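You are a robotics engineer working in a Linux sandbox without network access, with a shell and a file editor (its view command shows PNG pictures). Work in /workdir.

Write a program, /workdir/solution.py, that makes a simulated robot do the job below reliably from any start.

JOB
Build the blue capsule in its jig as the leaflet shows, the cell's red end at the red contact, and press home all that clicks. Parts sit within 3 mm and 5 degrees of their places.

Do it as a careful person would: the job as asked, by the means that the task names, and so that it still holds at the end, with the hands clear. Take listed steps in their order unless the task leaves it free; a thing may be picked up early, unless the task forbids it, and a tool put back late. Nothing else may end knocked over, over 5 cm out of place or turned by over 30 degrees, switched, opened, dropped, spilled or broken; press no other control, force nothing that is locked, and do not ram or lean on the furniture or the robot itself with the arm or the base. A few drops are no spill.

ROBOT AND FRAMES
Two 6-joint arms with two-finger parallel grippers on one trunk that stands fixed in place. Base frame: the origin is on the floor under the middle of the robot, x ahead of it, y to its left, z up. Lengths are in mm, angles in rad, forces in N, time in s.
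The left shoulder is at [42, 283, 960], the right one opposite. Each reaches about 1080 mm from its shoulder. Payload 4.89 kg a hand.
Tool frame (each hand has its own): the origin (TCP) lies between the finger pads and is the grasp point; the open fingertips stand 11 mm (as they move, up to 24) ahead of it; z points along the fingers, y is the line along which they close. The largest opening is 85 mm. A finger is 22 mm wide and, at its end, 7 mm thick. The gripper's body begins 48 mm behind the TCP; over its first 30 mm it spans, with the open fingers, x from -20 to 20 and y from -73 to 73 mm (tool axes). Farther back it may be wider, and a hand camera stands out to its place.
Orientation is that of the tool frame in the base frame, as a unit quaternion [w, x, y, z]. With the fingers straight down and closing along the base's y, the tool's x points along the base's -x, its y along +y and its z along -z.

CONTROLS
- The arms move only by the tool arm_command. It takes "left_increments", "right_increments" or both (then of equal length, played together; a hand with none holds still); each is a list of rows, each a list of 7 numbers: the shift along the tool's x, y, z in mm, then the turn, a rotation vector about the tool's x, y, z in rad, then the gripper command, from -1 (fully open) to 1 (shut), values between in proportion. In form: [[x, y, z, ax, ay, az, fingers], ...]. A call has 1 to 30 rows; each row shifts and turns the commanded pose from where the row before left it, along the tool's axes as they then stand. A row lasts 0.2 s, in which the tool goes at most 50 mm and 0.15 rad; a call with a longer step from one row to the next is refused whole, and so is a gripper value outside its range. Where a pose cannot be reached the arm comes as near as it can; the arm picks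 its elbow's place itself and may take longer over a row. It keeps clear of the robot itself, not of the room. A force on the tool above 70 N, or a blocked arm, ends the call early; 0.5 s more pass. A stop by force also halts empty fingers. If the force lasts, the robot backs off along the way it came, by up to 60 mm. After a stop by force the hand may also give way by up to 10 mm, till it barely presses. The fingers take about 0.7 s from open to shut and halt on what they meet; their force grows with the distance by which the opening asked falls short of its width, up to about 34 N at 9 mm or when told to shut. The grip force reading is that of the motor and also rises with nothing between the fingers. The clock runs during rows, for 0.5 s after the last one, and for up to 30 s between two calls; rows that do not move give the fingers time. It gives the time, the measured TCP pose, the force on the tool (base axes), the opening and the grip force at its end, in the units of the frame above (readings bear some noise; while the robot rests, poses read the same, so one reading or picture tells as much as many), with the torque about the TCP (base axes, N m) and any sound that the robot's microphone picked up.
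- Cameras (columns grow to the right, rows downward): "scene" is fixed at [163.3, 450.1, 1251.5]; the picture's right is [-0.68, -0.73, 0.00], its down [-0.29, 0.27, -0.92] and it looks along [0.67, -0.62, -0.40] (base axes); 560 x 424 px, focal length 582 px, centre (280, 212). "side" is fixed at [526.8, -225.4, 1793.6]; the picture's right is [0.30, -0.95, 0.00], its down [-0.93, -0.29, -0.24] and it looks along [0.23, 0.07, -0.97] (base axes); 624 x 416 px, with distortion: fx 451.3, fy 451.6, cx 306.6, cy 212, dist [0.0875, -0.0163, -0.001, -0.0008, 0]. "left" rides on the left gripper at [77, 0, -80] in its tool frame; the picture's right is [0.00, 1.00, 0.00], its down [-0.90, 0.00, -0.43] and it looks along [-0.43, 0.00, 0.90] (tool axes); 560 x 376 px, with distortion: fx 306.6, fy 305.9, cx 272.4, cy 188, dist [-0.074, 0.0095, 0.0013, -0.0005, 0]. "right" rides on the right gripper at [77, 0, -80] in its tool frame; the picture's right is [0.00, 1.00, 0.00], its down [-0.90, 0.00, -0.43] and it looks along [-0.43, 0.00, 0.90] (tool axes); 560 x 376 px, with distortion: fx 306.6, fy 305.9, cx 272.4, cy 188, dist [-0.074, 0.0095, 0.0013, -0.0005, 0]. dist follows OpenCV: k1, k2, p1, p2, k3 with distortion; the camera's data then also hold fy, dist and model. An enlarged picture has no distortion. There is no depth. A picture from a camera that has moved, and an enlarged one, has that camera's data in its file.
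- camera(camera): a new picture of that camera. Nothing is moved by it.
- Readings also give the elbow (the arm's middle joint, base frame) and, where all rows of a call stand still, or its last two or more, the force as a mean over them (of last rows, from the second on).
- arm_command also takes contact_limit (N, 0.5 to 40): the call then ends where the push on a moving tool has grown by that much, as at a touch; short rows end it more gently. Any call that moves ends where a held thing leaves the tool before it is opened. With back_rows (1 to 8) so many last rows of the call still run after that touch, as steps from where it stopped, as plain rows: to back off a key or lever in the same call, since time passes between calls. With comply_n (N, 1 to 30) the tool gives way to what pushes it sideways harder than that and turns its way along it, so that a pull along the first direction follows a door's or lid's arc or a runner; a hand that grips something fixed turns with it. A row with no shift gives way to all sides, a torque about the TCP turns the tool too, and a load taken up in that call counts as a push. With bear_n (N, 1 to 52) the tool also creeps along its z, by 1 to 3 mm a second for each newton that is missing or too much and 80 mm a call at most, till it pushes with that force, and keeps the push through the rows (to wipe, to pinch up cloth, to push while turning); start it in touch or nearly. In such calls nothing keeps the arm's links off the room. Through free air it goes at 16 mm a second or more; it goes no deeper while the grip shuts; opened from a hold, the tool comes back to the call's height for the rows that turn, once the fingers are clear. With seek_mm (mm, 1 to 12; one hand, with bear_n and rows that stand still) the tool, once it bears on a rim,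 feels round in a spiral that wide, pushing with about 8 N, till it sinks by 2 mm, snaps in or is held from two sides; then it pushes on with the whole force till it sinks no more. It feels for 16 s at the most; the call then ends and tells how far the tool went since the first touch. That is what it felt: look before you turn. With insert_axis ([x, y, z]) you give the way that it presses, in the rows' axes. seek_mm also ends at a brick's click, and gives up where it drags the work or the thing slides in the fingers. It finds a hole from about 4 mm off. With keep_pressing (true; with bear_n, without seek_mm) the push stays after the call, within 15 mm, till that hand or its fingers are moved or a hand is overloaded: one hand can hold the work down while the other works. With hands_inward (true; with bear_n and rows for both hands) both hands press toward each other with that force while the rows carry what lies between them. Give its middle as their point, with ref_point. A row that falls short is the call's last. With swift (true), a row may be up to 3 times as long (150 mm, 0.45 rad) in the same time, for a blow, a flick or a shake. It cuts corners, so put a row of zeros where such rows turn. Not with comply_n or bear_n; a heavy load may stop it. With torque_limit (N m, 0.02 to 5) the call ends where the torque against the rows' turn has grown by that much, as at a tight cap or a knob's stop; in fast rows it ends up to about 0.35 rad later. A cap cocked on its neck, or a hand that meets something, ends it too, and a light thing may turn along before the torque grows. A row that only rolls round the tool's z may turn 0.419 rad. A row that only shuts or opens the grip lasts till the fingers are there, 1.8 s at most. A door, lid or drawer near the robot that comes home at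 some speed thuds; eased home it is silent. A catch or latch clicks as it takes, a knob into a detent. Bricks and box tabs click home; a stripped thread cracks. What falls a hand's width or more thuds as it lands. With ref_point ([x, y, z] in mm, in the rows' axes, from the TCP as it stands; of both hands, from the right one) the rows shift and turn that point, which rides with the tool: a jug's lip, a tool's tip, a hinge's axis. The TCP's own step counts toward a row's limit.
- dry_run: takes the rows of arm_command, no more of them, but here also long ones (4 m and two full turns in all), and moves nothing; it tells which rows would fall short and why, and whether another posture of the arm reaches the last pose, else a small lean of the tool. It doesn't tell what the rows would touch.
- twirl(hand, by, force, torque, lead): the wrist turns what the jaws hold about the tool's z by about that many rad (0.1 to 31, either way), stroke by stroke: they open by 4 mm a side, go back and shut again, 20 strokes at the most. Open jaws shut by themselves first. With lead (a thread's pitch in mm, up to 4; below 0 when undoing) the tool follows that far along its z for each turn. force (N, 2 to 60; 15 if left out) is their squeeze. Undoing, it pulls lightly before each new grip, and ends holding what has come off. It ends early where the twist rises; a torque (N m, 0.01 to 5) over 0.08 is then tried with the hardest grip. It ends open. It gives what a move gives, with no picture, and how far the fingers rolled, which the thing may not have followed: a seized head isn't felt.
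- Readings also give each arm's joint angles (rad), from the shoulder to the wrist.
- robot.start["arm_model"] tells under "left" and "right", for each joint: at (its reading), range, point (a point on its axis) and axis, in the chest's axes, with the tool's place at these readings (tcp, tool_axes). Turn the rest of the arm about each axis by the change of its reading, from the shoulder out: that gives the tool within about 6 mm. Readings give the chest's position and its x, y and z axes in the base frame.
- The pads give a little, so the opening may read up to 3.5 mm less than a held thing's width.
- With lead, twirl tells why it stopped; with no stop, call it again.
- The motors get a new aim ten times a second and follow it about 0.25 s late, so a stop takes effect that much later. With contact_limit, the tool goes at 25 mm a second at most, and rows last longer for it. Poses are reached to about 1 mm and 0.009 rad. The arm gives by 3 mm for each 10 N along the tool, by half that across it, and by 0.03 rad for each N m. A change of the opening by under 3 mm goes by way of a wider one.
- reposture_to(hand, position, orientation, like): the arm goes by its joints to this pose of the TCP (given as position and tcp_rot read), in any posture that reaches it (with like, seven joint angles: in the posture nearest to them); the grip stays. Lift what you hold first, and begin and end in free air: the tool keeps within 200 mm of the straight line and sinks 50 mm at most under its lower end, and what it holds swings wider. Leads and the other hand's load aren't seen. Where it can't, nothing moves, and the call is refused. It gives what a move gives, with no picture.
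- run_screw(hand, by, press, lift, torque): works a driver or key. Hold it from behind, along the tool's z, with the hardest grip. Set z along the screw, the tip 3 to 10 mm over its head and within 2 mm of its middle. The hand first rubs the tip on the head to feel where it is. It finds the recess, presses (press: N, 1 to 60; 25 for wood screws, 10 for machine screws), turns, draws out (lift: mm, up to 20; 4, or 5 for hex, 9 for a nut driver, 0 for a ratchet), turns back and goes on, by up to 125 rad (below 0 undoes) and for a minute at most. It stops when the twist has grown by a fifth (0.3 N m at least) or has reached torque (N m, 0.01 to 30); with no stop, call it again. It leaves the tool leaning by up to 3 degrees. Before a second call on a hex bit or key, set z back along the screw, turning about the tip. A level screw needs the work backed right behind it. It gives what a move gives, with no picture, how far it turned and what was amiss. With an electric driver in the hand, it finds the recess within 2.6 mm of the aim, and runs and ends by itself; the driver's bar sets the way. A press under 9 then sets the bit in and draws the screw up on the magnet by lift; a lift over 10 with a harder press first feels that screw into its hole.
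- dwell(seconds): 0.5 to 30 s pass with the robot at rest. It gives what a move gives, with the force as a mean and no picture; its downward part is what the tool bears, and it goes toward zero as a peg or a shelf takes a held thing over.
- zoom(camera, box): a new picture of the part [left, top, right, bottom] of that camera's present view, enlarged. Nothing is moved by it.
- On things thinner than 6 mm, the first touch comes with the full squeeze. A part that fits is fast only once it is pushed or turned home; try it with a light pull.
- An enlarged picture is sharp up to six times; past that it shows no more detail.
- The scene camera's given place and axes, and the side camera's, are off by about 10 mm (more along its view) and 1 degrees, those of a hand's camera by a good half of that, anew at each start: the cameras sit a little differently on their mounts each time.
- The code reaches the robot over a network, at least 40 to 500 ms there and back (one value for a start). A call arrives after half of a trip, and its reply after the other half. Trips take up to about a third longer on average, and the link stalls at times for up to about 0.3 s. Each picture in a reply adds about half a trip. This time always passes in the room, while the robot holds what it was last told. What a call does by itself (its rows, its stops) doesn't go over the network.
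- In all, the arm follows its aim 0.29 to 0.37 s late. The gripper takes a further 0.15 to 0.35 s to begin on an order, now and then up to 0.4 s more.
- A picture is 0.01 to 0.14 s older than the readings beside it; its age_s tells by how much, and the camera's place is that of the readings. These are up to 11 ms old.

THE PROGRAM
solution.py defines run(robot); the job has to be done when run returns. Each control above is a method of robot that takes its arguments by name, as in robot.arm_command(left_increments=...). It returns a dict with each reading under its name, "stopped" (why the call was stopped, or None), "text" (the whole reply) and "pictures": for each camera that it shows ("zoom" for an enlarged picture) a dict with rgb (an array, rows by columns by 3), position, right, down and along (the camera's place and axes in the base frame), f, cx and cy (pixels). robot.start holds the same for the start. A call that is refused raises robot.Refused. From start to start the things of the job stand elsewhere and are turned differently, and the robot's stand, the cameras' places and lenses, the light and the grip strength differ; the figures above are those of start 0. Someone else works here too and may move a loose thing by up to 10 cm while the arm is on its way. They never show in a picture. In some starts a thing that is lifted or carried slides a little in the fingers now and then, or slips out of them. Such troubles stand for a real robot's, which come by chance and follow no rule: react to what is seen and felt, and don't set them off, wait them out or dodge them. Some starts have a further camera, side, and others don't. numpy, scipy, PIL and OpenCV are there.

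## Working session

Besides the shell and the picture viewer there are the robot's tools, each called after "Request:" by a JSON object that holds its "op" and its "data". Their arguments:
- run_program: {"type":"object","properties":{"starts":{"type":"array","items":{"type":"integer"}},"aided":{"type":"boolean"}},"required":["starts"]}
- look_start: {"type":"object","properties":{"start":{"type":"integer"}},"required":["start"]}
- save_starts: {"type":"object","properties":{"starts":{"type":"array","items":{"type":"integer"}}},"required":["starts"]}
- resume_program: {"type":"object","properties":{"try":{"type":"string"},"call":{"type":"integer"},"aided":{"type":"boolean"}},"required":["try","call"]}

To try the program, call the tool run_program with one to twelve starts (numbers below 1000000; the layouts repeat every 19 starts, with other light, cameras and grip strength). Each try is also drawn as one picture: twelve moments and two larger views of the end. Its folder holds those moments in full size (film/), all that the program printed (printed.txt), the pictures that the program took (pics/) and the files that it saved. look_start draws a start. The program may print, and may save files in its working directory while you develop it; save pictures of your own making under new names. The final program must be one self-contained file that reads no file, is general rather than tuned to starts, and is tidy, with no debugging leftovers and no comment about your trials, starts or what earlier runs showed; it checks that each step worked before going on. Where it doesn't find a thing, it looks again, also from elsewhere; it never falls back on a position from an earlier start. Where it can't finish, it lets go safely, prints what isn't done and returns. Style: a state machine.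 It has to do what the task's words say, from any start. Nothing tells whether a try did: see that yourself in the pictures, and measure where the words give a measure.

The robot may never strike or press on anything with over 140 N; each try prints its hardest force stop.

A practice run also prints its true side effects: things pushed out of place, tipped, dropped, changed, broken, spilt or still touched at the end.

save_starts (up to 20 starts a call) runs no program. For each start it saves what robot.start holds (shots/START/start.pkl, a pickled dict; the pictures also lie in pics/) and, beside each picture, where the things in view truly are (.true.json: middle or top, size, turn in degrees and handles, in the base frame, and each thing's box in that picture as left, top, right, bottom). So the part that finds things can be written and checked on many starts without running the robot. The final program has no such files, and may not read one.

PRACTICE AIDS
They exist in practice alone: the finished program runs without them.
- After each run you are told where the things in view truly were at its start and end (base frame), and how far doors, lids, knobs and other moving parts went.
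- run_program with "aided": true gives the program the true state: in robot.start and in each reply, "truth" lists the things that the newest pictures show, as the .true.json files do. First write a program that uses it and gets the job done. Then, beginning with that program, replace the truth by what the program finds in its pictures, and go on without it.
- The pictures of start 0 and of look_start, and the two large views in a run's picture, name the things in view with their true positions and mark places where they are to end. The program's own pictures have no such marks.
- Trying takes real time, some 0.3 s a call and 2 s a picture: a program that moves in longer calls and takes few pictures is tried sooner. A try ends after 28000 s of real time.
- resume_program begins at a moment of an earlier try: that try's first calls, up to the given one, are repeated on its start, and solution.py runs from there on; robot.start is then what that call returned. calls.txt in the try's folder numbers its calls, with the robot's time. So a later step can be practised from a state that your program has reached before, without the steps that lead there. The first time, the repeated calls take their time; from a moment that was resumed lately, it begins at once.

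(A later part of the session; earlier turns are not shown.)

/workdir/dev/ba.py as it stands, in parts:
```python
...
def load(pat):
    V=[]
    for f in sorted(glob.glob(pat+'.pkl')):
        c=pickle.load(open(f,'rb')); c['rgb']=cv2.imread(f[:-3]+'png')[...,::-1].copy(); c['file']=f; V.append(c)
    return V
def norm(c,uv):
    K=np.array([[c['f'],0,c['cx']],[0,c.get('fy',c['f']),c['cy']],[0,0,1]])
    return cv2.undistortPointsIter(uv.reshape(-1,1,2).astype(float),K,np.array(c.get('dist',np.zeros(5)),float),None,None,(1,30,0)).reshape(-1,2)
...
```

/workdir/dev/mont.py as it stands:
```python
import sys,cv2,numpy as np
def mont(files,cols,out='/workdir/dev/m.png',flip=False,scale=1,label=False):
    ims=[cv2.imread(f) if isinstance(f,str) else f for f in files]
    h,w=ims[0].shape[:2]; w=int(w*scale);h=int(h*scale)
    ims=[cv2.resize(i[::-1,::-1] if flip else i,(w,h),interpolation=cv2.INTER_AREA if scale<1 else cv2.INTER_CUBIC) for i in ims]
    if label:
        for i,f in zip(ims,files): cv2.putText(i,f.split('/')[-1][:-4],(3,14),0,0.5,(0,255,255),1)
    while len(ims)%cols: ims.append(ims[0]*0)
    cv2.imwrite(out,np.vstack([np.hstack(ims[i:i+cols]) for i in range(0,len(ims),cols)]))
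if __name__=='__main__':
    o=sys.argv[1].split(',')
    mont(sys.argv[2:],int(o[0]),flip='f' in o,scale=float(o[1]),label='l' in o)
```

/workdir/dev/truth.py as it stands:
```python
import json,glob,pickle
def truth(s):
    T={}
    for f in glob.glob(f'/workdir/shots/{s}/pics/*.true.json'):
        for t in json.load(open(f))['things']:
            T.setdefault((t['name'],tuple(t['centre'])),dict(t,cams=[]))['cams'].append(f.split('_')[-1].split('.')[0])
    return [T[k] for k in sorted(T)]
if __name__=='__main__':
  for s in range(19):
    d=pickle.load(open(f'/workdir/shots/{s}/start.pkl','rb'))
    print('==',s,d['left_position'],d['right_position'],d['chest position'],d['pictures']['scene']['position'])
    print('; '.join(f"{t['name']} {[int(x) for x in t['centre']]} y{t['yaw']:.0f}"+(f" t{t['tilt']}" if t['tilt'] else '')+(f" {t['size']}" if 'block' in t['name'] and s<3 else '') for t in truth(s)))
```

```bash
cd /workdir; cat runs/007_start0/log.txt
```

```text
10 real 0.68 sim 0.96
[[ -0.8  -0.8  -0.3   0.   -0.3  -1.2  -1.1  -0.5  -0.6  -0.5  -0.8  -0.4  -0.3  -0.4  -1.1  -0.4  -0.3  -1.5   0.2   0.   -0.5  -0.9  -0.7  -0.5]
 [  0.8   0.9   0.4   0.8   0.5  -0.5  -0.3  -1.1   0.2   0.    1.    0.2   0.6   0.4   1.    0.3   0.2   0.4   0.2   0.1  -0.6  -0.6  -0.4  -0.2]
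 [ -9.8   0.8  -9.6   0.9 -10.    0.4  -9.7  -0.2 -10.7   0.3 -10.4   0.1 -10.1   1.2  -9.5   1.   -9.5   0.3  -9.6   1.1  -8.7   0.7  -9.6   0.3]]
10 slow real 1.77 sim 2.76
[[ 0.2  0.   0.3 -0.6  1.3 -0.3 -0.2  0.   0.2  0.2  0.5  0.3  0.1 -0.3  0.4  0.6]
 [ 0.3  0.3  0.5 -0.5  1.1  0.1  0.3  0.6  0.3  0.7  1.   0.3  0.5  0.6 -0.4  0.8]
 [-9.4 -1.  -9.9 -0.1 -9.8 -0.3 -9.9  0.8 -9.7  0.2 -9.5  0.  -9.5  0.  -9.6  0.6]]
10 still real 1.17 sim 1.76
[[ -0.3   0.2  -0.3  -0.6   0.1  -0.8   0.   -0.1   0.1   0.8   0.8   1.    0.5   0.5   0.7   0.5]
 [  0.   -0.6   0.2   0.   -0.2   0.4  -0.4  -0.3  -0.2   0.6   0.6   0.7   0.5   0.6   0.4   0.7]
 [ -9.3  -0.4 -10.6  -0.5 -10.1  -1.  -10.1  -0.7 -10.6  -0.2 -10.3  -1.1 -10.9  -0.6 -10.3   0.9]]
10 contact real 0.81 sim 1.16
[[  0.4   0.    0.6   0.    0.7  -0.2  -0.1   0.6  -0.3  -0.3  -0.3  -0.2   0.7   0.   -0.1  -0.1]
 [  0.6   0.1  -0.3  -1.   -0.3   0.5   0.3   1.4   0.7  -0.7  -0.3  -0.4   0.2   0.7   0.8   0.8]
 [ -9.5   0.8  -9.7   1.   -9.1   0.9  -9.    1.2  -9.2   1.7  -8.8   0.6 -10.    0.6  -9.7   0.6]]
1 real 0.58 sim 0.96
[[-0.2  0.  -0.1 -0.2  0.  -0.8 -0.1 -0.1  0.   0.6  0.6 -0.2  0.  -0.8 -0.8 -0.9]
 [ 0.8  0.8  0.7  0.7  0.6 -0.1  0.7  0.7  0.8  0.   0.   0.9  1.   0.   0.1 -0.2]
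 [-0.5  0.6 -0.2  0.6 -0.2  0.9 -0.2  0.9 -0.2 -0.1 -0.2  0.7 -0.4 -0.2 -1.1  0.5]]
.2x real 0.61 sim 0.96
[[-0.2  0.7  0.7  0.7  0.7  0.7  2.2  2.2  2.2  2.6  2.5  2.5  2.5  2.5  2.   2.1  2.1  2.1  1.2  0.7  0.7  0.7  0.7 -0.1]
 [-0.8  0.3  0.3  0.1  0.1  0.1  0.2  0.2  0.2  0.8  0.8  0.8  0.8  0.8  0.   0.   0.3  0.2 -0.6  0.1  0.2  0.2  0.2 -0.6]
 [-0.5 -0.3 -0.3  0.7  0.6  0.6  0.6  0.7  0.6  0.5  0.6  0.6  0.6  0.6  0.5  0.5 -0.4 -0.3 -0.2 -0.3 -0.2 -0.2 -0.2 -0.3]]
.05x real 0.6 sim 0.96
[[ 0.   0.   0.   0.   0.   0.   0.7  0.6  0.6  0.6  0.6  0.6  0.6  0.6  0.6  1.1  1.1  1.1  1.8  1.8  2.6  2.6  2.6  2.6]
 [-0.6 -0.7 -0.6 -0.7 -0.6 -0.6  0.   0.   0.   0.   0.   0.   0.   0.   0.   0.8  0.6  0.6 -0.1 -0.1  0.7  0.7  0.7  0.7]
 [-0.2 -0.2 -0.2 -0.2 -0.2 -0.2 -0.2 -0.2 -0.2 -0.2 -0.2 -0.2 -0.2 -0.2 -0.2 -0.5 -0.4 -0.4 -0.1 -0.1 -0.1  0.  -0.1 -0.1]]
3 1 stopped in row 19 (right hand): the force on the tool changed by as much as was asked; the commanded pose now lies on the row's line, as far along as the tool got [659.4, -160.8, 764.1] [0.8, -0.4, 1.4] 2.372680425643921 ["right joints allow a turn about the tool's z of: [2.793, -3.142]", "stopped in row 19 (right hand): the force on the tool changed by as much as was asked; the commanded pose now lies on the row's line, as far along as the tool got"]
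[659.4, -160.8, 764.1] [-0.1, 0.2, -0.1]
[660.6, -160.7, 773.8] [0.4, -0.4, 0.2]
3 5 stopped in row 5 (right hand): the force on the tool changed by as much as was asked; the commanded pose now lies on the row's line, as far along as the tool got [659.7, -161.3, 764.1] [-1.1, -0.1, 0.7] 1.07472825050354 ["right joints allow a turn about the tool's z of: [2.793, -3.142]", "stopped in row 5 (right hand): the force on the tool changed by as much as was asked; the commanded pose now lies on the row's line, as far along as the tool got"]
[659.6, -161.3, 764.1] [-0.3, -0.1, 0.8]
[659.3, -161.5, 773.5] [-0.5, 0.5, 0.2]
1.5 1 stopped in row 11 (right hand): the force on the tool changed by as much as was asked; the commanded pose now lies on the row's line, as far along as the tool got [659.8, -160.9, 764.3] [0.2, -1.0, 0.6] 1.65114426612854 ["right joints allow a turn about the tool's z of: [2.793, -3.142]", "stopped in row 11 (right hand): the force on the tool changed by as much as was asked; the commanded pose now lies on the row's line, as far along as the tool got"]
[659.7, -160.9, 764.3] [0.1, -0.3, -0.7]
[659.5, -159.5, 773.5] [0.1, 0.9, -0.5]
10 1 stopped in row 16 (right hand): the force on the tool changed by as much as was asked; the commanded pose now lies on the row's line, as far along as the tool got [659.4, -161.0, 764.3] [0.8, 0.3, 0.8] 2.133779287338257 ["right joints allow a turn about the tool's z of: [2.793, -3.142]", "stopped in row 16 (right hand): the force on the tool changed by as much as was asked; the commanded pose now lies on the row's line, as far along as the tool got"]
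[659.4, -160.9, 764.3] [0.7, -0.4, 1.3]
[658.9, -161.1, 774.9] [-0.4, 0.0, 0.0]
30 1 stopped in row 26 (right hand): the force on the tool changed by as much as was asked; the commanded pose now lies on the row's line, as far along as the tool got [659.8, -160.8, 764.1] [-0.9, 0.3, 2.6] 2.9869446754455566 ["right joints allow a turn about the tool's z of: [2.793, -3.142]", "stopped in row 26 (right hand): the force on the tool changed by as much as was asked; the commanded pose now lies on the row's line, as far along as the tool got"]
[659.8, -160.8, 764.1] [-0.6, -0.5, 2.9]
[659.5, -160.5, 773.3] [0.0, -0.1, 0.2]
40 2 stopped in row 15 (right hand): the force on the tool changed by as much as was asked; the commanded pose now lies on the row's line, as far along as the tool got [659.3, -161.1, 764.0] [0.2, -0.8, 2.2] 1.9629597663879395 ["right joints allow a turn about the tool's z of: [2.793, -3.142]", "stopped in row 15 (right hand): the force on the tool changed by as much as was asked; the commanded pose now lies on the row's line, as far along as the tool got"]
[659.6, -160.8, 764.0] [-0.7, -0.2, 2.8]
[659.6, -160.8, 772.8] [0.3, -0.5, -0.1]
{'bear_n': 10} 215.2 None [659.7, -160.6, 764.2] [-3.6, -1.9, 13.8] 1.0923702716827393 ["right joints allow a turn about the tool's z of: [2.793, -3.142]"]
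216.2 [659.7, -160.6, 764.2] [0.4, -2.7, 8.0]
{'bear_n': 30} 218.0 None [659.7, -160.4, 764.2] [-6.4, -4.2, 30.2] 1.2830255031585693 ["right joints allow a turn about the tool's z of: [2.793, -3.142]"]
218.9 [659.7, -160.5, 764.2] [-6.7, -1.9, 24.4]
{'bear_n': 10, 'seek_mm': 3} 235.9 None [662.9, -160.8, 764.1] [-4.3, 0.4, 8.6] 9.275763511657715 ["right joints allow a turn about the tool's z of: [2.793, -3.142]", 'the right tool went since the first touch: [3.2, 0.1, 0.0]']
236.8 [663.8, -161.2, 764.2] [-0.5, 0.6, 0.8]
```

```bash
cd /workdir; mkdir -p src
cat > dev/build.sh <<'E'
cd /workdir; python3 - "$@" <<'P'
import glob,sys
fs=sorted(glob.glob('src/*.py'))
txt='\n\n\n'.join(open(f).read().strip('\n') for f in fs)+'\n'
open('dev/lib.py','w').write(txt)
open('solution.py','w').write(txt+''.join('\n\n'+open(f).read() for f in sys.argv[1:]))
P
python3 -m py_compile solution.py
E
chmod +x dev/build.sh
cat > src/10_geometry.py <<'E'
"""Builds the blue capsule in its jig, step by step as the leaflet shows.

Every thing is known by a small solid model, which is fitted to the edges and colours in
the pictures of the hand cameras. Lengths are in mm, poses are 4 x 4 matrices.
"""
import itertools

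import cv2
import numpy as np
from scipy import ndimage
from scipy.spatial import cKDTree
from scipy.spatial.transform import Rotation

# ---------------------------------------------------------------------------- geometry

X, Y, Z = np.eye(3)


def unit(v):
    v = np.asarray(v, float)
    return v / np.maximum(np.linalg.norm(v, axis=-1, keepdims=True), 1e-9)


def length(v):
    return np.linalg.norm(v, axis=-1)


def dot(a, b):
    return np.einsum("...i,...i->...", a, b)


def wrap(angle):
    return (angle + np.pi) % (2 * np.pi) - np.pi


def turn(rotvec):
    return Rotation.from_rotvec(rotvec).as_matrix()


def rotvec(matrix):
    return Rotation.from_matrix(matrix).as_rotvec()


def pose(position=(0, 0, 0), axes=np.eye(3)):
    position, axes = np.asarray(position, float), np.asarray(axes, float)
    result = np.zeros(np.broadcast_shapes(position.shape[:-1], axes.shape[:-2]) + (4, 4))
    result[..., :3, :3], result[..., :3, 3], result[..., 3, 3] = axes, position, 1
    return result


def spin(rotation_vector):
    return pose(axes=turn(rotation_vector))


def inverse(at):
    return np.linalg.inv(at)


def apply(at, points):
    return np.asarray(points, float) @ at[:3, :3].T + at[:3, 3]


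def shifted(at, shift):
    return pose(at[..., :3, 3] + shift, at[..., :3, :3])


def angle_between(a, b):
    return np.arccos(np.clip(dot(unit(a), unit(b)), -1, 1))


def swing(a, b):
    """The shortest turn that takes direction a to direction b."""
    axis = np.cross(a, b)
    if length(axis) < 1e-6:
        axis = np.cross(a, X if abs(unit(a)[0]) < 0.9 else Y)
    return turn(unit(axis) * angle_between(a, b))


def direction(azimuth, slant=np.pi / 2):
    """The unit vector at this azimuth and this angle from straight up."""
    azimuth, slant = np.broadcast_arrays(azimuth, slant)
    return np.stack([np.cos(azimuth) * np.sin(slant), np.sin(azimuth) * np.sin(slant),
                     np.cos(slant)], -1)


def azimuth_of(v):
    return np.arctan2(v[..., 1], v[..., 0])


def axes_from(y, z):
    """Axes with this z, and with y as near to the given one as can be."""
    y, z = np.broadcast_arrays(y, unit(z))
    x = unit(np.cross(y, z))
    return np.stack([x, np.cross(z, x), z], -1)


def grid(*values):
    """All combinations of the values, as one flat array for each."""
    return [column.ravel() for column in np.meshgrid(*values, indexing="ij")]


def around(count):
    return np.arange(count) * 2 * np.pi / count
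E
cat > src/40_arm.py <<'E'
# -------------------------------------------------------------------------------- arms

UPPER_ARM, FOREARM, WRIST_OFFSET, WRIST_LINK, TOOL_LENGTH = 425.0, 392.0, 134.0, 100.0, 242.0
ROLL_LIMIT = 2.98
FULL_OPENING = 85.0
FINGERS_DOWN = axes_from(Y, -Z)


class Trouble(Exception):
    """A step did not work as it should; the job may try it again."""


def tip_length(opening):
    """How far the fingertips stand ahead of the TCP: they swing on an arc."""
    return np.sqrt(57.15 ** 2 - (opening / 2 - 5.9) ** 2) - 32.8


class Arm:
    """One arm with its gripper and camera: kinematics and plain moves."""

    def __init__(self, robot, name):
        self.robot, self.name = robot, name
        start = robot.start
        self.base = np.add(start["chest position"], start["arm_model"][name]["point"][0])
        self.mirror = np.array([1, 1 if name == "right" else -1, 1.0])
        picture = start["pictures"].get(name) or robot.camera(camera=name)["pictures"][name]
        self.camera = Camera(picture)
        self.bias = self.camera.tool_pose(picture)[:3, 3] - start[name + "_position"]
        self.note(start)
        self.aim = self.at.copy()
        self.asked_opening = FULL_OPENING

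    def note(self, reply):
        w, x, y, z = reply[self.name + "_tcp_rot"]
        self.at = pose(reply[self.name + "_position"] + self.bias,
                       Rotation.from_quat([x, y, z, w]).as_matrix())
        self.opening = reply[self.name + "_width"]
        self.force = np.array(reply[self.name + "_wrist_force"])
        self.reply = reply

    def own_side(self, at):
        """Poses seen from the first joint, mirrored so that both arms look alike."""
        return ((at[..., :3, 3] - self.base) * self.mirror,
                at[..., :3, :3] * np.outer(self.mirror, self.mirror))

    def angles(self, at):
        """The arm's swivel and the wrist's pitch, bend and roll for these tool poses."""
        place, axes = self.own_side(at)
        centre = place - TOOL_LENGTH * axes[..., 2]
        swivel = azimuth_of(centre) - np.arcsin(
            WRIST_OFFSET / np.maximum(length(centre[..., :2]), WRIST_OFFSET))
        axes = turn(-swivel[..., None] * Z) @ axes
        pitch = np.arctan2(-axes[..., 0, 2], -axes[..., 2, 2])
        bend = np.arcsin(np.clip(axes[..., 1, 2], -1, 1))
        roll = np.arctan2(axes[..., 1, 0], axes[..., 1, 1])
        return swivel, pitch, bend, roll

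    def compose(self, position, pitch, bend, roll):
        """The tool poses at these places with these wrist angles."""
        place = (position - self.base) * self.mirror
        swivel = azimuth_of(place) - np.arcsin(np.clip(
            (WRIST_OFFSET + TOOL_LENGTH * np.sin(bend)) / length(place[..., :2]), -1, 1))
        axes = (turn(swivel[..., None] * Z) @ turn(pitch[..., None] * Y)
                @ turn(bend[..., None] * X) @ FINGERS_DOWN @ turn(roll[..., None] * Z))
        return pose(position, axes * np.outer(self.mirror, self.mirror))

    def wrist_joints(self, at):
        """Centres and axes of the three wrist joints."""
        swivel, pitch, _, _ = self.angles(at)
        across = direction(swivel + np.pi / 2) * self.mirror
        ahead = direction(swivel, np.pi / 2 + pitch) * self.mirror
        along = at[..., :3, 2]
        third = at[..., :3, 3] - TOOL_LENGTH * along
        second = third - WRIST_LINK * ahead
        return (second - 127 * across, across), (second, ahead), (third, along)

    def spare_reach(self, at):
        """How far the arm could still stretch at these poses; below 0 where it can't be."""
        _, pitch, bend, roll = self.angles(at)
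        stretch = length(self.wrist_joints(at)[0][0] - self.base)
        easy = ((np.abs(roll) < ROLL_LIMIT) & (np.abs(bend) < 1.15) & (pitch > -1.7)
                & (pitch < 1.2) & (stretch > 380))
        return np.where(easy, UPPER_ARM + FOREARM - 4 - stretch, -1000)

    def balls(self, at):
        """Centres of balls of 45 mm radius that cover the wrist and the forearm."""
        joints = self.wrist_joints(at)
        centres = [centre + step * axis for centre, axis in joints for step in (-25, 15, 55)]
        wrist, across = joints[0]
        span = wrist - self.base
        stretch = length(span)[..., None]
        part = (UPPER_ARM ** 2 - FOREARM ** 2 + stretch ** 2) / (2 * stretch)
        rise = np.sqrt(np.maximum(UPPER_ARM ** 2 - part ** 2, 0)) * self.mirror[1]
        elbow = self.base + unit(span) * part + unit(np.cross(span, across)) * rise
        centres += [wrist + (elbow - wrist) * share for share in np.linspace(0.15, 1, 6)]
        centres += [at[..., :3, 3] - back * at[..., :3, 2] for back in (150, 125)]
        return np.stack(centres, -2)

    def path(self, start, goal, step=40.0):
        """Poses along a straight line, with the wrist's joints turning evenly."""
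        first, last = np.array(self.angles(start)[1:]), np.array(self.angles(goal)[1:])
        shift = goal[:3, 3] - start[:3, 3]
        for count in itertools.count(max(1, int(np.ceil(length(shift) / step)))):
            share = np.linspace(0, 1, count + 1)[:, None]
            poses = self.compose(start[:3, 3] + share * shift, *(first + share * (last - first)).T)
            turns = rotvec(poses[:-1, :3, :3].transpose(0, 2, 1) @ poses[1:, :3, :3])
            if length(turns).max() < 0.145 or count > 200:
                return list(poses[1:])

    def follow(self, poses, opening=None, **options):
        """Goes through the poses, a row each. Tells whether the way was cut short."""
        if opening is not None:
            self.asked_opening = float(np.clip(opening, 0, FULL_OPENING))
        fingers = 1 - 2 * self.asked_opening / FULL_OPENING
        for first in range(0, len(poses), 30):
            rows, began = [], self.aim
            for goal in poses[first:first + 30]:
                step = inverse(self.aim) @ goal
                rows.append([*map(float, step[:3, 3]), *map(float, rotvec(step[:3, :3])), fingers])
                self.aim = goal
            self.note(self.robot.arm_command(**{self.name + "_increments": rows}, **options))
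            if self.reply["stopped"]:
                way = unit(self.aim[:3, 3] - began[:3, 3])
                on_line = shifted(began, way * (way @ (self.at[:3, 3] - began[:3, 3])))
                straight = length(on_line[:3, 3] - self.at[:3, 3]) < 3 and "contact_limit" in options
                self.aim = on_line if straight else self.at.copy()
                return True
        return False

    def settle(self):
        """In free air the tool stands where it was told to, but for a little scatter."""
        error = self.at[:3, 3] - self.aim[:3, 3]
        twist = rotvec(self.at[:3, :3] @ self.aim[:3, :3].T)
        gain = np.where(np.abs(error) > 1.8, 0.9, 0.25)
        twist_gain = 0.9 if length(twist) > 0.02 else 0.3
        self.aim = pose(self.aim[:3, 3] + gain * error, turn(twist_gain * twist) @ self.aim[:3, :3])

    def move(self, *goals, opening=None, step=40.0):
        """Goes through free air by way of these poses, and eases into the last."""
        poses = [self.aim]
        for goal in goals:
            poses += self.path(poses[-1], goal, step)
        last = inverse(poses[-2]) @ poses[-1]
        if length(last[:3, 3]) > 8 or length(rotvec(last[:3, :3])) > 0.03:
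            poses.insert(-1, poses[-2] @ pose(0.8 * last[:3, 3], turn(0.8 * rotvec(last[:3, :3]))))
        if self.follow(poses[1:], opening):
            raise Trouble(f"the {self.name} arm was stopped: {self.reply['stopped']}")
        self.settle()
        if length(self.at[:3, 3] - poses[-1][:3, 3]) > 12:
            raise Trouble(f"the {self.name} arm fell short of its goal")

    def feel(self, shift, limit, step=2.0):
        """Goes straight on till something pushes back this hard. Tells whether it did."""
        count = int(np.clip(np.ceil(length(shift) / step), 1, 30))
        poses = [shifted(self.aim, shift * share) for share in np.arange(1, count + 1) / count]
        return self.follow(poses, contact_limit=limit)

    def set_fingers(self, opening):
        self.follow([self.aim], opening)

    def look(self, point=None, span=None):
        """A picture of what lies round a point, span mm high; or of the camera's whole view."""
        box = self.camera.box(self.at, point, span)
        picture = self.robot.zoom(camera=self.name, box=box)["pictures"]["zoom"]
        return View(self.camera, picture, self.opening)
E
cat > src/30_vision.py <<'E'
CAMERA_MOUNT = pose([77, 0, -80], np.array([Y, [-0.9027, 0, -0.4302], [-0.4302, 0, 0.9027]]).T)


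class Camera:
    """A hand camera. Its error is how it truly sits on its mount, found by calibration."""

    def __init__(self, picture):
        self.size = np.array(picture["rgb"].shape[1::-1], float)
        self.focal = picture["f"]
        self.centre = np.array([picture["cx"], picture["cy"]])
        self.bulge = np.asarray(picture.get("dist", (0, 0)))[:2]
        self.error = pose()
        self.scale = 1.0

    @staticmethod
    def tool_pose(picture):
        given = pose(picture["position"], axes_from(picture["down"], picture["along"]))
        return given @ inverse(CAMERA_MOUNT)

    @property
    def mount(self):
        return CAMERA_MOUNT @ self.error

    def box(self, tool, point, span):
        if point is None:
            return [0, 0, *map(float, self.size)]
        seen = apply(inverse(tool @ self.mount), point)
        ray = seen[:2] / seen[2]
        ray = ray * (1 + self.bulge[0] * (ray @ ray) + self.bulge[1] * (ray @ ray) ** 2)
        half = self.size / 2 * np.clip(span * self.focal / seen[2] / self.size[1], 1 / 6, 1)
        middle = np.clip(self.centre + self.focal * ray, half, self.size - half)
        return [float(v) for v in np.r_[np.maximum(middle - half, 0),
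                                        np.minimum(middle + half, self.size)]]


class View:
    def __init__(self, camera, picture, opening):
        self.camera, self.picture, self.opening = camera, picture, opening
E
cat > dev/collect1.py <<'E'
import pickle
def dump(name,v,**kw):
    cv2.imwrite(name+'.png',v.picture['rgb'][...,::-1])
    pickle.dump(dict({k:x for k,x in v.picture.items() if k!='rgb'},opening=v.opening,**kw),open(name+'.pkl','wb'))
def viewpose(arm,P,az,sl,dist,minz=815,roll_near=None):
    # camera at P+dist*direction, any roll / offset in the picture
    roll,ou,ov=grid(around(24),[-.4,0,.4],[-.4,-.2,0,.15])
    ray=-direction(az,sl)
    A=axes_from(np.cross(ray,X+.1*Y),ray)@turn(roll[:,None]*Z)@turn(np.stack([ov,-ou,0*ou],1))
    T=pose(P-ray*dist,A)@inverse(CAMERA_MOUNT)
    B=arm.balls(T)
    low=np.minimum((T[:,:3,:3]@np.array([[11,55,15],[-11,55,15],[11,-55,15],[-11,-55,15],[100,0,-70]]).T)[:,2].min(1)+T[:,2,3],B[...,2].min(1)-45)
    ok=(arm.spare_reach(T)>5)&(low>minz)&(T[:,0,3]<XMAX)
    a=np.array(arm.angles(T)[1:]).T; a0=np.array(arm.angles(arm.aim)[1:])
    cost=length(a-a0)*.3+np.abs(ou)+np.abs(ov)*.5+angle_between(T[:,:3,2],-Z)
    if roll_near is not None: cost+=3*np.abs(a[:,2]-roll_near)
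    if not ok.any(): return None
    return T[np.argmin(np.where(ok,cost,1e9))]
def go(arm,T):
    ps=np.array(arm.path(arm.aim,T))
    low=np.minimum((ps[:,:3,:3]@np.array([[11,55,15],[-11,55,15],[11,-55,15],[-11,-55,15],[100,0,-70]]).T)[:,2].min(1)+ps[:,2,3],arm.balls(ps)[...,2].min(1)-45).min()
    up=max(0,815-low)
    try: arm.move(*([shifted(arm.aim,Z*up),shifted(T,Z*up)] if up>3 else []),T)
    except Trouble as e: print(e)
    arm.follow([arm.aim])
def run(robot):
    global XMAX
    R,L=Arm(robot,'right'),Arm(robot,'left')
    tr=robot.start['truth']
    J=[t for t in tr if t['name']=='lower shell']
    J=np.array(J[0]['centre']) if J else np.array([858,-95,771.])
    XMAX=J[0]+150
    key=int([t for t in tr if t['name']=='green cell'][0]['centre'][0])
    park={R:pose([480,-470,1050],FINGERS_DOWN),L:pose([480,470,1050],FINGERS_DOWN)}
    L.move(park[L]); R.move(park[R])
    want={799:['rubber buffer','logger board','green cell','lower shell'],698:['radio module','brass sensor','rubber bung','logger board','beeper module'],700:['brass sensor','push pin','rubber bung','radio module','green cell'],790:['rubber bung','beeper module','drying cartridge','brass sensor','rubber buffer'],687:['radio module','drying cartridge','upper shell','beeper module','push pin'],848:['upper shell','gripper']}
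    want=want[min(want,key=lambda k:abs(k-key))]
    for arm in (R,L):
        h=arm.name[0]; n=0
        todo=[t for t in tr if t['name'] in want and (length(np.array(t['centre'])-R.base)<length(np.array(t['centre'])-L.base)+80)==(arm is R)]
        if not todo and 'gripper' not in want: continue
        a0=azimuth_of(arm.base-J)
        for i,(az,sl,d,ro) in enumerate([(0,.3,250,0),(0,.9,280,0),(1.2,.7,280,1.3),(.5,.5,260,2.6),(0,.6,420,2),(-1.2,.7,280,-1),(-.5,.5,260,-2.5),(3,.2,250,-2.8),(0,.8,300,-2.8)]):
            T=viewpose(arm,J,a0+az,sl,d,roll_near=ro)
            if T is None: continue
            go(arm,T); dump(f'cal{h}{i}',arm.look(J,190),truth=J)
        for k,t in enumerate(todo):
            P=np.array(t['centre']); big=max(t['size'])>100
            for i,(az,sl) in enumerate([(0,.05),(0,.6),(0,1.25),(1.0,1.15),(1.6,.7),(2.6,.45),(-2.4,.45),(-1.6,.7),(-1.0,1.15)]):
                for d in (210,260,330):
                    T=viewpose(arm,P,azimuth_of(arm.base-P)+az,sl,d)
                    if T is not None: break
                if T is None: continue
                go(arm,T)
                for j,o in enumerate((-65,0,65) if big else (0,)):
                    dump(f"{t['name'].replace(' ','_')}_{h}{k}_{i}{j}",arm.look(P+o*direction(np.radians(t['yaw'])),85 if big else length(np.array(t['size']))*1.05+8),truth=t)
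        arm.move(shifted(arm.aim,[-60,0,60]),park[arm])
    if 'gripper' in want:
        P=np.array([650,-80,900.])
        R.move(pose(P,FINGERS_DOWN))
        T=viewpose(L,P+Z*30,2.3,1.5,330,minz=830); L.move(T)
        for j,ro in enumerate((2.3,2.3-1.57,2.3-3.14)):
            R.move(pose(P,turn(Z*ro)@FINGERS_DOWN))
            for w in (85,60,40,22,10,0) if j<2 else (22,):
                R.set_fingers(w); R.follow([R.aim]*2); own=R.look(apply(R.at,[0,0,10]),45+w*.6); dump(f'own{j}_{w:02d}',own)
                dump(f'grip{j}_{w:02d}',L.look(P+Z*35,135),tool=Camera.tool_pose(own.picture),w=R.opening)
            dump(f'gripall{j}',L.look(P+Z*120,330),tool=Camera.tool_pose(own.picture),w=R.opening)
E
dev/build.sh dev/collect1.py; python3 - <<'E'
import sys,pickle; sys.path.insert(0,'/workdir/dev')
from lib import *
class Rb: start=pickle.load(open('/workdir/shots/0/start.pkl','rb'))
for n in ('right','left'):
    a=Arm(Rb,n); print(a.angles(a.at),a.bias,a.balls(a.at)[14].round(),a.spare_reach(a.at))
    for i in (1,5,13):
        c=pickle.load(open(f'/workdir/runs/006_start0/c{n[0]}{i:02d}.pkl','rb')); T=pose(*c['tcp']); q=c['q']; an=a.angles(T)
        print(np.round(an,3),q[0],round(q[1]+q[3]-q[4],3),round(1.571-q[5],3),q[6],abs(a.compose(T[:3,3],*an[1:])-T).max())
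E
```

```text
(np.float64(0.11129729115519915), np.float64(-0.0), np.float64(0.0), np.float64(0.11129729115519915)) [ 0.79166793  0.6578616  -0.31268237] [  40. -418. 1385.] 297.70170496001367
[ 0.253 -0.487 -0.117  0.224] 0.253 -0.487 -0.117 0.223 3.3306690738754696e-16
[-0.08   0.038  0.393 -1.66 ] -0.08 0.038 0.393 -1.662 3.3306690738754696e-16
[ 0.46  -0.065 -0.498  1.448] 0.461 -0.064 -0.497 1.449 2.220446049250313e-16
(np.float64(0.1321720366878374), np.float64(-0.0), np.float64(0.0), np.float64(0.13217203668783742)) [ 0.29166648 -0.64916366 -0.41267975] [ 106.  410. 1383.] 270.6575362755864
[ 0.643 -0.408 -0.284  0.584] 0.644 -0.406 -0.284 0.583 3.3306690738754696e-16
[ 0.29  -0.121  0.382 -1.26 ] 0.29 -0.121 0.382 -1.26 1.1102230246251565e-16
[ 0.593 -0.054 -0.117  1.016] 0.593 -0.055 -0.118 1.018 2.220446049250313e-16
```

Request:
{"op": "run_program", "data": {"starts": [0,8,17,15,11,18], "aided": true}}

```text
start 0: the program ran to its end; ended at 234 s after 182 calls; force stops 0; side effects: none; picture: runs/008_start0/film.png
truly, at the start (base frame, mm): rubber buffer middle [615.0, -27.0, 758.0], turned 18.0 degrees; rubber buffer middle [715.0, 38.0, 751.0], turned -3.0 degrees; brass sensor middle [852.0, 198.0, 775.0], turned 17.0 degrees; drying cartridge middle [649.0, 29.0, 758.0], turned 145.0 degrees; logger board middle [913.0, -192.0, 747.0], turned -29.0 degrees; green cell middle [799.0, 17.0, 749.0], turned -173.0 degrees; radio module middle [713.0, -78.0, 748.0], turned -85.0 degrees; beeper module middle [645.0, -265.0, 748.0], turned 18.0 degrees; upper shell middle [969.0, -460.0, 753.0], turned -49.0 degrees; push pin middle [922.0, -129.0, 751.0], turned 17.0 degrees; push pin middle [629.0, -323.0, 751.0],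 turned 170.0 degrees; rubber bung middle [823.0, -457.0, 747.0], turned -17.0 degrees; kitting block middle [784.0, 145.0, 749.0], turned -93.0 degrees; kitting block middle [738.0, -390.0, 749.0], turned -90.0 degrees; lower shell middle [808.0, -145.0, 771.0], turned -90.0 degrees
truly, at the end (base frame, mm): rubber buffer middle [615.0, -27.0, 758.0], turned 18.0 degrees; rubber buffer middle [715.0, 38.0, 751.0], turned -3.0 degrees; brass sensor middle [852.0, 198.0, 775.0], turned 17.0 degrees; drying cartridge middle [649.0, 29.0, 758.0], turned 145.0 degrees; logger board middle [913.0, -192.0, 747.0], turned -29.0 degrees; green cell middle [799.0, 17.0, 749.0], turned -173.0 degrees; radio module middle [713.0, -78.0, 748.0], turned -85.0 degrees; beeper module middle [645.0, -265.0, 748.0], turned 18.0 degrees; upper shell middle [969.0, -460.0, 753.0], turned -49.0 degrees; push pin middle [922.0, -129.0, 751.0], turned 17.0 degrees; push pin middle [629.0, -323.0, 751.0], turned 170.0 degrees; rubber bung middle [823.0, -457.0, 747.0], turned -17.0 degrees; kitting block middle [738.0, -390.0, 749.0], turned -90.0 degrees

start 8: the program ran to its end; ended at 301 s after 189 calls; force stops 0; side effects: none; picture: runs/008_start8/film.png
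truly, at the start (base frame, mm): rubber buffer middle [720.0, 165.0, 758.0], turned -119.0 degrees; rubber buffer middle [748.0, 305.0, 758.0], turned -178.0 degrees; brass sensor middle [754.0, -57.0, 757.0], turned -3.0 degrees; drying cartridge middle [786.0, 280.0, 758.0], turned -28.0 degrees; logger board middle [713.0, -145.0, 747.0], turned 36.0 degrees; green cell middle [698.0, 16.0, 749.0], turned -60.0 degrees; radio module middle [921.0, 285.0, 748.0], turned -73.0 degrees; beeper module middle [745.0, -7.0, 748.0], turned -88.0 degrees; upper shell middle [954.0, -391.0, 753.0], turned 77.0 degrees; push pin middle [1059.0, 171.0, 751.0], turned 46.0 degrees; push pin middle [994.0, -236.0, 751.0], turned -137.0 degrees; rubber bung middle [711.0, -461.0, 747.0], turned 171.0 degrees
truly, at the end (base frame, mm): rubber buffer middle [720.0, 165.0, 758.0], turned -119.0 degrees; rubber buffer middle [748.0, 305.0, 758.0], turned -178.0 degrees; brass sensor middle [754.0, -57.0, 757.0], turned -3.0 degrees; drying cartridge middle [786.0, 280.0, 758.0], turned -28.0 degrees; logger board middle [713.0, -145.0, 747.0], turned 36.0 degrees; green cell middle [698.0, 16.0, 749.0], turned -60.0 degrees; radio module middle [921.0, 285.0, 748.0], turned -73.0 degrees; beeper module middle [745.0, -7.0, 748.0], turned -88.0 degrees; upper shell middle [954.0, -391.0, 753.0], turned 77.0 degrees; push pin middle [1059.0, 171.0, 751.0], turned 46.0 degrees; push pin middle [994.0, -236.0, 751.0], turned -137.0 degrees; rubber bung middle [711.0, -461.0, 747.0], turned 171.0 degrees; kitting block middle [788.0, -340.0, 749.0], turned -90.0 degrees

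start 17: the program ran to its end; ended at 296 s after 187 calls; force stops 0; side effects: none; picture: runs/008_start17/film.png
truly, at the start (base frame, mm): rubber buffer middle [630.0, 45.0, 758.0], turned -170.0 degrees; rubber buffer middle [660.0, -27.0, 758.0], turned -97.0 degrees; brass sensor middle [721.0, -193.0, 751.0], turned 95.0 degrees; drying cartridge middle [688.0, 187.0, 758.0], turned 43.0 degrees; logger board middle [747.0, -378.0, 765.0], turned 166.0 degrees; green cell middle [700.0, -95.0, 749.0], turned 17.0 degrees; radio module middle [871.0, -49.0, 748.0], turned -77.0 degrees; beeper module middle [818.0, -549.0, 748.0], turned -14.0 degrees; upper shell middle [1041.0, -428.0, 753.0], turned 129.0 degrees; push pin middle [678.0, -207.0, 751.0], turned -20.0 degrees; push pin middle [893.0, -312.0, 751.0], turned -60.0 degrees; rubber bung middle [606.0, -477.0, 747.0], turned -122.0 degrees; kitting block middle [726.0, -434.0, 749.0], turned -73.0 degrees; kitting block middle [788.0, 70.0, 749.0], turned -90.0 degrees; lower shell middle [808.0, -195.0, 771.0], turned -90.0 degrees
truly, at the end (base frame, mm): rubber buffer middle [630.0, 45.0, 758.0], turned -170.0 degrees; rubber buffer middle [660.0, -27.0, 758.0], turned -97.0 degrees; brass sensor middle [721.0, -193.0, 751.0], turned 95.0 degrees; drying cartridge middle [688.0, 187.0, 758.0], turned 43.0 degrees; logger board middle [747.0, -378.0, 765.0], turned 166.0 degrees; green cell middle [700.0, -95.0, 749.0], turned 17.0 degrees; radio module middle [871.0, -49.0, 748.0], turned -77.0 degrees; beeper module middle [818.0, -549.0, 748.0], turned -14.0 degrees; upper shell middle [1041.0, -428.0, 753.0], turned 129.0 degrees; push pin middle [678.0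, -207.0, 751.0], turned -20.0 degrees; push pin middle [893.0, -312.0, 751.0], turned -60.0 degrees; rubber bung middle [606.0, -477.0, 747.0], turned -122.0 degrees; kitting block middle [726.0, -434.0, 749.0], turned -73.0 degrees

start 15: the program ran to its end; ended at 293 s after 209 calls; force stops 0; side effects: none; picture: runs/008_start15/film.png
truly, at the start (base frame, mm): rubber buffer middle [626.0, -99.0, 758.0], turned 154.0 degrees; rubber buffer middle [852.0, 151.0, 758.0], turned 3.0 degrees; brass sensor middle [712.0, -274.0, 757.0], turned -164.0 degrees; drying cartridge middle [600.0, -179.0, 758.0], turned 114.0 degrees; logger board middle [790.0, -552.0, 757.0], turned 2.0 degrees; green cell middle [790.0, -94.0, 749.0], turned 143.0 degrees; radio module middle [652.0, 100.0, 748.0], turned 151.0 degrees; beeper module middle [726.0, -582.0, 748.0], turned 81.0 degrees; upper shell middle [920.0, -597.0, 753.0], turned 87.0 degrees; push pin middle [948.0, -202.0, 751.0], turned -138.0 degrees; push pin middle [660.0, -279.0, 751.0], turned -109.0 degrees; rubber bung middle [736.0, -214.0, 748.0], turned -56.0 degrees; kitting block middle [716.0, -466.0, 749.0], turned -88.0 degrees; lower shell middle [808.0, -245.0, 771.0], turned -90.0 degrees
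truly, at the end (base frame, mm): rubber buffer middle [626.0, -99.0, 758.0], turned 154.0 degrees; rubber buffer middle [852.0, 151.0, 758.0], turned 3.0 degrees; brass sensor middle [712.0, -274.0, 757.0], turned -164.0 degrees; drying cartridge middle [600.0, -179.0, 758.0], turned 114.0 degrees; logger board middle [790.0, -552.0, 757.0], turned 2.0 degrees; green cell middle [790.0, -94.0, 749.0], turned 143.0 degrees; radio module middle [652.0, 100.0, 748.0], turned 151.0 degrees; beeper module middle [726.0, -582.0, 748.0], turned 81.0 degrees; upper shell middle [920.0, -597.0, 753.0], turned 87.0 degrees; push pin middle [948.0, -202.0, 751.0], turned -138.0 degrees; push pin middle [660.0, -279.0, 751.0], turned -109.0 degrees; rubber bung middle [736.0, -214.0, 748.0], turned -56.0 degrees; kitting block middle [716.0, -466.0, 749.0], turned -88.0 degrees

start 11: the program ran to its end; ended at 330 s after 232 calls; force stops 0; side effects: none; picture: runs/008_start11/film.png
truly, at the start (base frame, mm): rubber buffer middle [934.0, 252.0, 776.0], turned -102.0 degrees; rubber buffer middle [663.0, 332.0, 758.0], turned 77.0 degrees; brass sensor middle [876.0, 339.0, 757.0], turned 166.0 degrees; drying cartridge middle [714.0, 19.0, 747.0], turned 88.0 degrees; logger board middle [717.0, -148.0, 751.0], turned -52.0 degrees; green cell middle [687.0, 66.0, 749.0], turned 135.0 degrees; radio module middle [847.0, 101.0, 747.0], turned 144.0 degrees; beeper module middle [641.0, -253.0, 748.0], turned -19.0 degrees; upper shell middle [916.0, -310.0, 753.0], turned -115.0 degrees; push pin middle [904.0, 17.0, 751.0], turned -107.0 degrees; push pin middle [612.0, -3.0, 751.0], turned -143.0 degrees; rubber bung middle [941.0, -150.0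, 747.0], turned -103.0 degrees; kitting block middle [738.0, -290.0, 749.0], turned -90.0 degrees; kitting block middle [846.0, 203.0, 749.0], turned -86.0 degrees
truly, at the end (base frame, mm): rubber buffer middle [934.0, 252.0, 776.0], turned -102.0 degrees; rubber buffer middle [663.0, 332.0, 758.0], turned 77.0 degrees; brass sensor middle [876.0, 339.0, 757.0], turned 166.0 degrees; drying cartridge middle [714.0, 19.0, 747.0], turned 88.0 degrees; logger board middle [717.0, -148.0, 751.0], turned -52.0 degrees; green cell middle [687.0, 66.0, 749.0], turned 135.0 degrees; radio module middle [847.0, 101.0, 747.0], turned 144.0 degrees; beeper module middle [641.0, -253.0, 748.0], turned -19.0 degrees; upper shell middle [916.0, -310.0, 753.0], turned -115.0 degrees; push pin middle [904.0, 17.0, 751.0], turned -107.0 degrees; push pin middle [612.0, -3.0, 751.0], turned -143.0 degrees; rubber bung middle [941.0, -150.0, 747.0], turned -103.0 degrees; kitting block middle [738.0, -290.0, 749.0], turned -90.0 degrees

start 18: the program crashed; ended at 137 s after 99 calls; force stops 0; side effects: none; picture: runs/008_start18/film.png
truly, at the start (base frame, mm): rubber buffer middle [632.0, 188.0, 758.0], turned 52.0 degrees; rubber buffer middle [828.0, 186.0, 769.0], turned 88.0 degrees; brass sensor middle [760.0, 48.0, 757.0], turned -146.0 degrees; drying cartridge middle [900.0, 112.0, 758.0], turned 110.0 degrees; logger board middle [699.0, -125.0, 747.0], turned 136.0 degrees; green cell middle [848.0, 63.0, 749.0], turned -161.0 degrees; radio module middle [704.0, -11.0, 748.0], turned -86.0 degrees; beeper module middle [925.0, -113.0, 748.0], turned -38.0 degrees; upper shell middle [799.0, -493.0, 753.0], turned -179.0 degrees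; push pin middle [883.0, -56.0, 751.0], turned 128.0 degrees; push pin middle [621.0, -161.0, 751.0], turned -120.0 degrees; rubber bung middle [630.0, -7.0, 747.0], turned -73.0 degrees; kitting block middle [788.0, 170.0, 749.0], turned -90.0 degrees; kitting block middle [738.0, -340.0, 749.0], turned -90.0 degrees
truly, at the end (base frame, mm): rubber buffer middle [632.0, 188.0, 758.0], turned 52.0 degrees; rubber buffer middle [828.0, 186.0, 769.0], turned 88.0 degrees; brass sensor middle [760.0, 48.0, 757.0], turned -146.0 degrees; drying cartridge middle [900.0, 112.0, 758.0], turned 110.0 degrees; logger board middle [699.0, -125.0, 747.0], turned 136.0 degrees; green cell middle [848.0, 63.0, 749.0], turned -161.0 degrees; radio module middle [704.0, -11.0, 748.0], turned -86.0 degrees; beeper module middle [925.0, -113.0, 748.0], turned -38.0 degrees; upper shell middle [799.0, -493.0, 753.0], turned -179.0 degrees; push pin middle [883.0, -56.0, 751.0], turned 128.0 degrees; push pin middle [621.0, -161.0, 751.0], turned -120.0 degrees; rubber bung middle [630.0, -7.0, 747.0], turned -73.0 degrees; lower shell middle [808.0, -95.0, 771.0], turned -90.0 degrees; kitting block middle [738.0, -340.0, 749.0], turned -90.0 degrees; kitting block middle [788.0, 170.0, 749.0], turned -90.0 degrees; capsule leaflet middle [1056.0, 30.0, 873.0], turned -91.0 degrees
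Traceback (most recent call last):
  File "solution.py", line 373, in run
    T=viewpose(L,P+Z*30,2.3,1.5,330,minz=830); L.move(T)
                                               ~~~~~~^^^
  File "solution.py", line 287, in move
    poses += self.path(poses[-1], goal, step)
             ~~~~~~~~~^^^^^^^^^^^^^^^^^^^^^^^
  File "solution.py", line 246, in path
    first, last = np.array(self.angles(start)[1:]), np.array(self.angles(goal)[1:])
                                                             ~~~~~~~~~~~^^^^^^
  File "solution.py", line 193, in angles
    place, axes = self.own_side(at)
                  ~~~~~~~~~~~~~^^^^
  File "solution.py", line 188, in own_side
    return ((at[..., :3, 3] - self.base) * self.mirror,
             ~~^^^^^^^^^^^^
TypeError: 'NoneType' object is not subscriptable
```

```bash
cd /workdir; for d in runs/008*; do echo $d $(ls $d/*.png | xargs -n1 basename | sed -E 's/_?[0-9]+\.png//' | sort | uniq -c); done
```

```text
runs/008_start0 9 calr 1 film.png 9 green_cell_r3 9 logger_board_r2 27 lower_shell_r4 8 rubber_buffer_r0 8 rubber_buffer_r1
runs/008_start11 8 beeper_module_r1 9 call 9 calr 8 drying_cartridge_r0 1 film.png 8 push_pin_r3 8 push_pin_r4 9 radio_module_l0 27 upper_shell_r2
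runs/008_start15 8 beeper_module_r3 8 brass_sensor_r1 8 call 9 calr 8 drying_cartridge_r2 1 film.png 9 rubber_buffer_l0 8 rubber_buffer_r0 8 rubber_bung_r4
runs/008_start17 8 brass_sensor_r0 9 calr 1 film.png 8 green_cell_r1 8 push_pin_r3 9 push_pin_r4 9 radio_module_r2 8 rubber_bung_r5
runs/008_start18 9 call 9 calr 1 film.png 24 upper_shell_r0
runs/008_start8 8 beeper_module_r2 9 brass_sensor_r0 9 call 9 calr 1 film.png 8 logger_board_r1 9 radio_module_l0 8 rubber_bung_r3
```

```bash
cd /workdir; python3 dev/mont.py 4,0.8,f,l runs/008_start8/radio_module_l0_{00,20,30,80}.png runs/008_start8/beeper_module_r2_{20,30,80}.png runs/008_start8/rubber_bung_r3_20.png runs/008_start15/rubber_bung_r4_{30,80}.png runs/008_start17/push_pin_r3_{10,20}.png runs/008_start17/brass_sensor_r0_{20,50}.png runs/008_start0/lower_shell_r4_{40,70}.png
sed -i 's/P=np.array(\[650,-80,900.\])/P=np.array([680,-120,1020.])/; s/2.3,1.5,330,minz=830/2.3,1.45,330,minz=830/' dev/collect1.py; dev/build.sh dev/collect1.py
```

```text
[ WARN:0@0.031] global loadsave.cpp:275 findDecoder imread_('runs/008_start8/beeper_module_r2_20.png'): can't open/read file: check file path/integrity
[ WARN:0@0.038] global loadsave.cpp:275 findDecoder imread_('runs/008_start8/rubber_bung_r3_20.png'): can't open/read file: check file path/integrity
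[ WARN:0@0.050] global loadsave.cpp:275 findDecoder imread_('runs/008_start17/push_pin_r3_20.png'): can't open/read file: check file path/integrity
[ WARN:0@0.050] global loadsave.cpp:275 findDecoder imread_('runs/008_start17/brass_sensor_r0_20.png'): can't open/read file: check file path/integrity
Traceback (most recent call last):
  File "/workdir/dev/mont.py", line 12, in <module>
    mont(sys.argv[2:],int(o[0]),flip='f' in o,scale=float(o[1]),label='l' in o)
    ~~~~^^^^^^^^^^^^^^^^^^^^^^^^^^^^^^^^^^^^^^^^^^^^^^^^^^^^^^^^^^^^^^^^^^^^^^^
  File "/workdir/dev/mont.py", line 5, in mont
    ims=[cv2.resize(i[::-1,::-1] if flip else i,(w,h),interpolation=cv2.INTER_AREA if scale<1 else cv2.INTER_CUBIC) for i in ims]
                    ~^^^^^^^^^^^
TypeError: 'NoneType' object is not subscriptable
```

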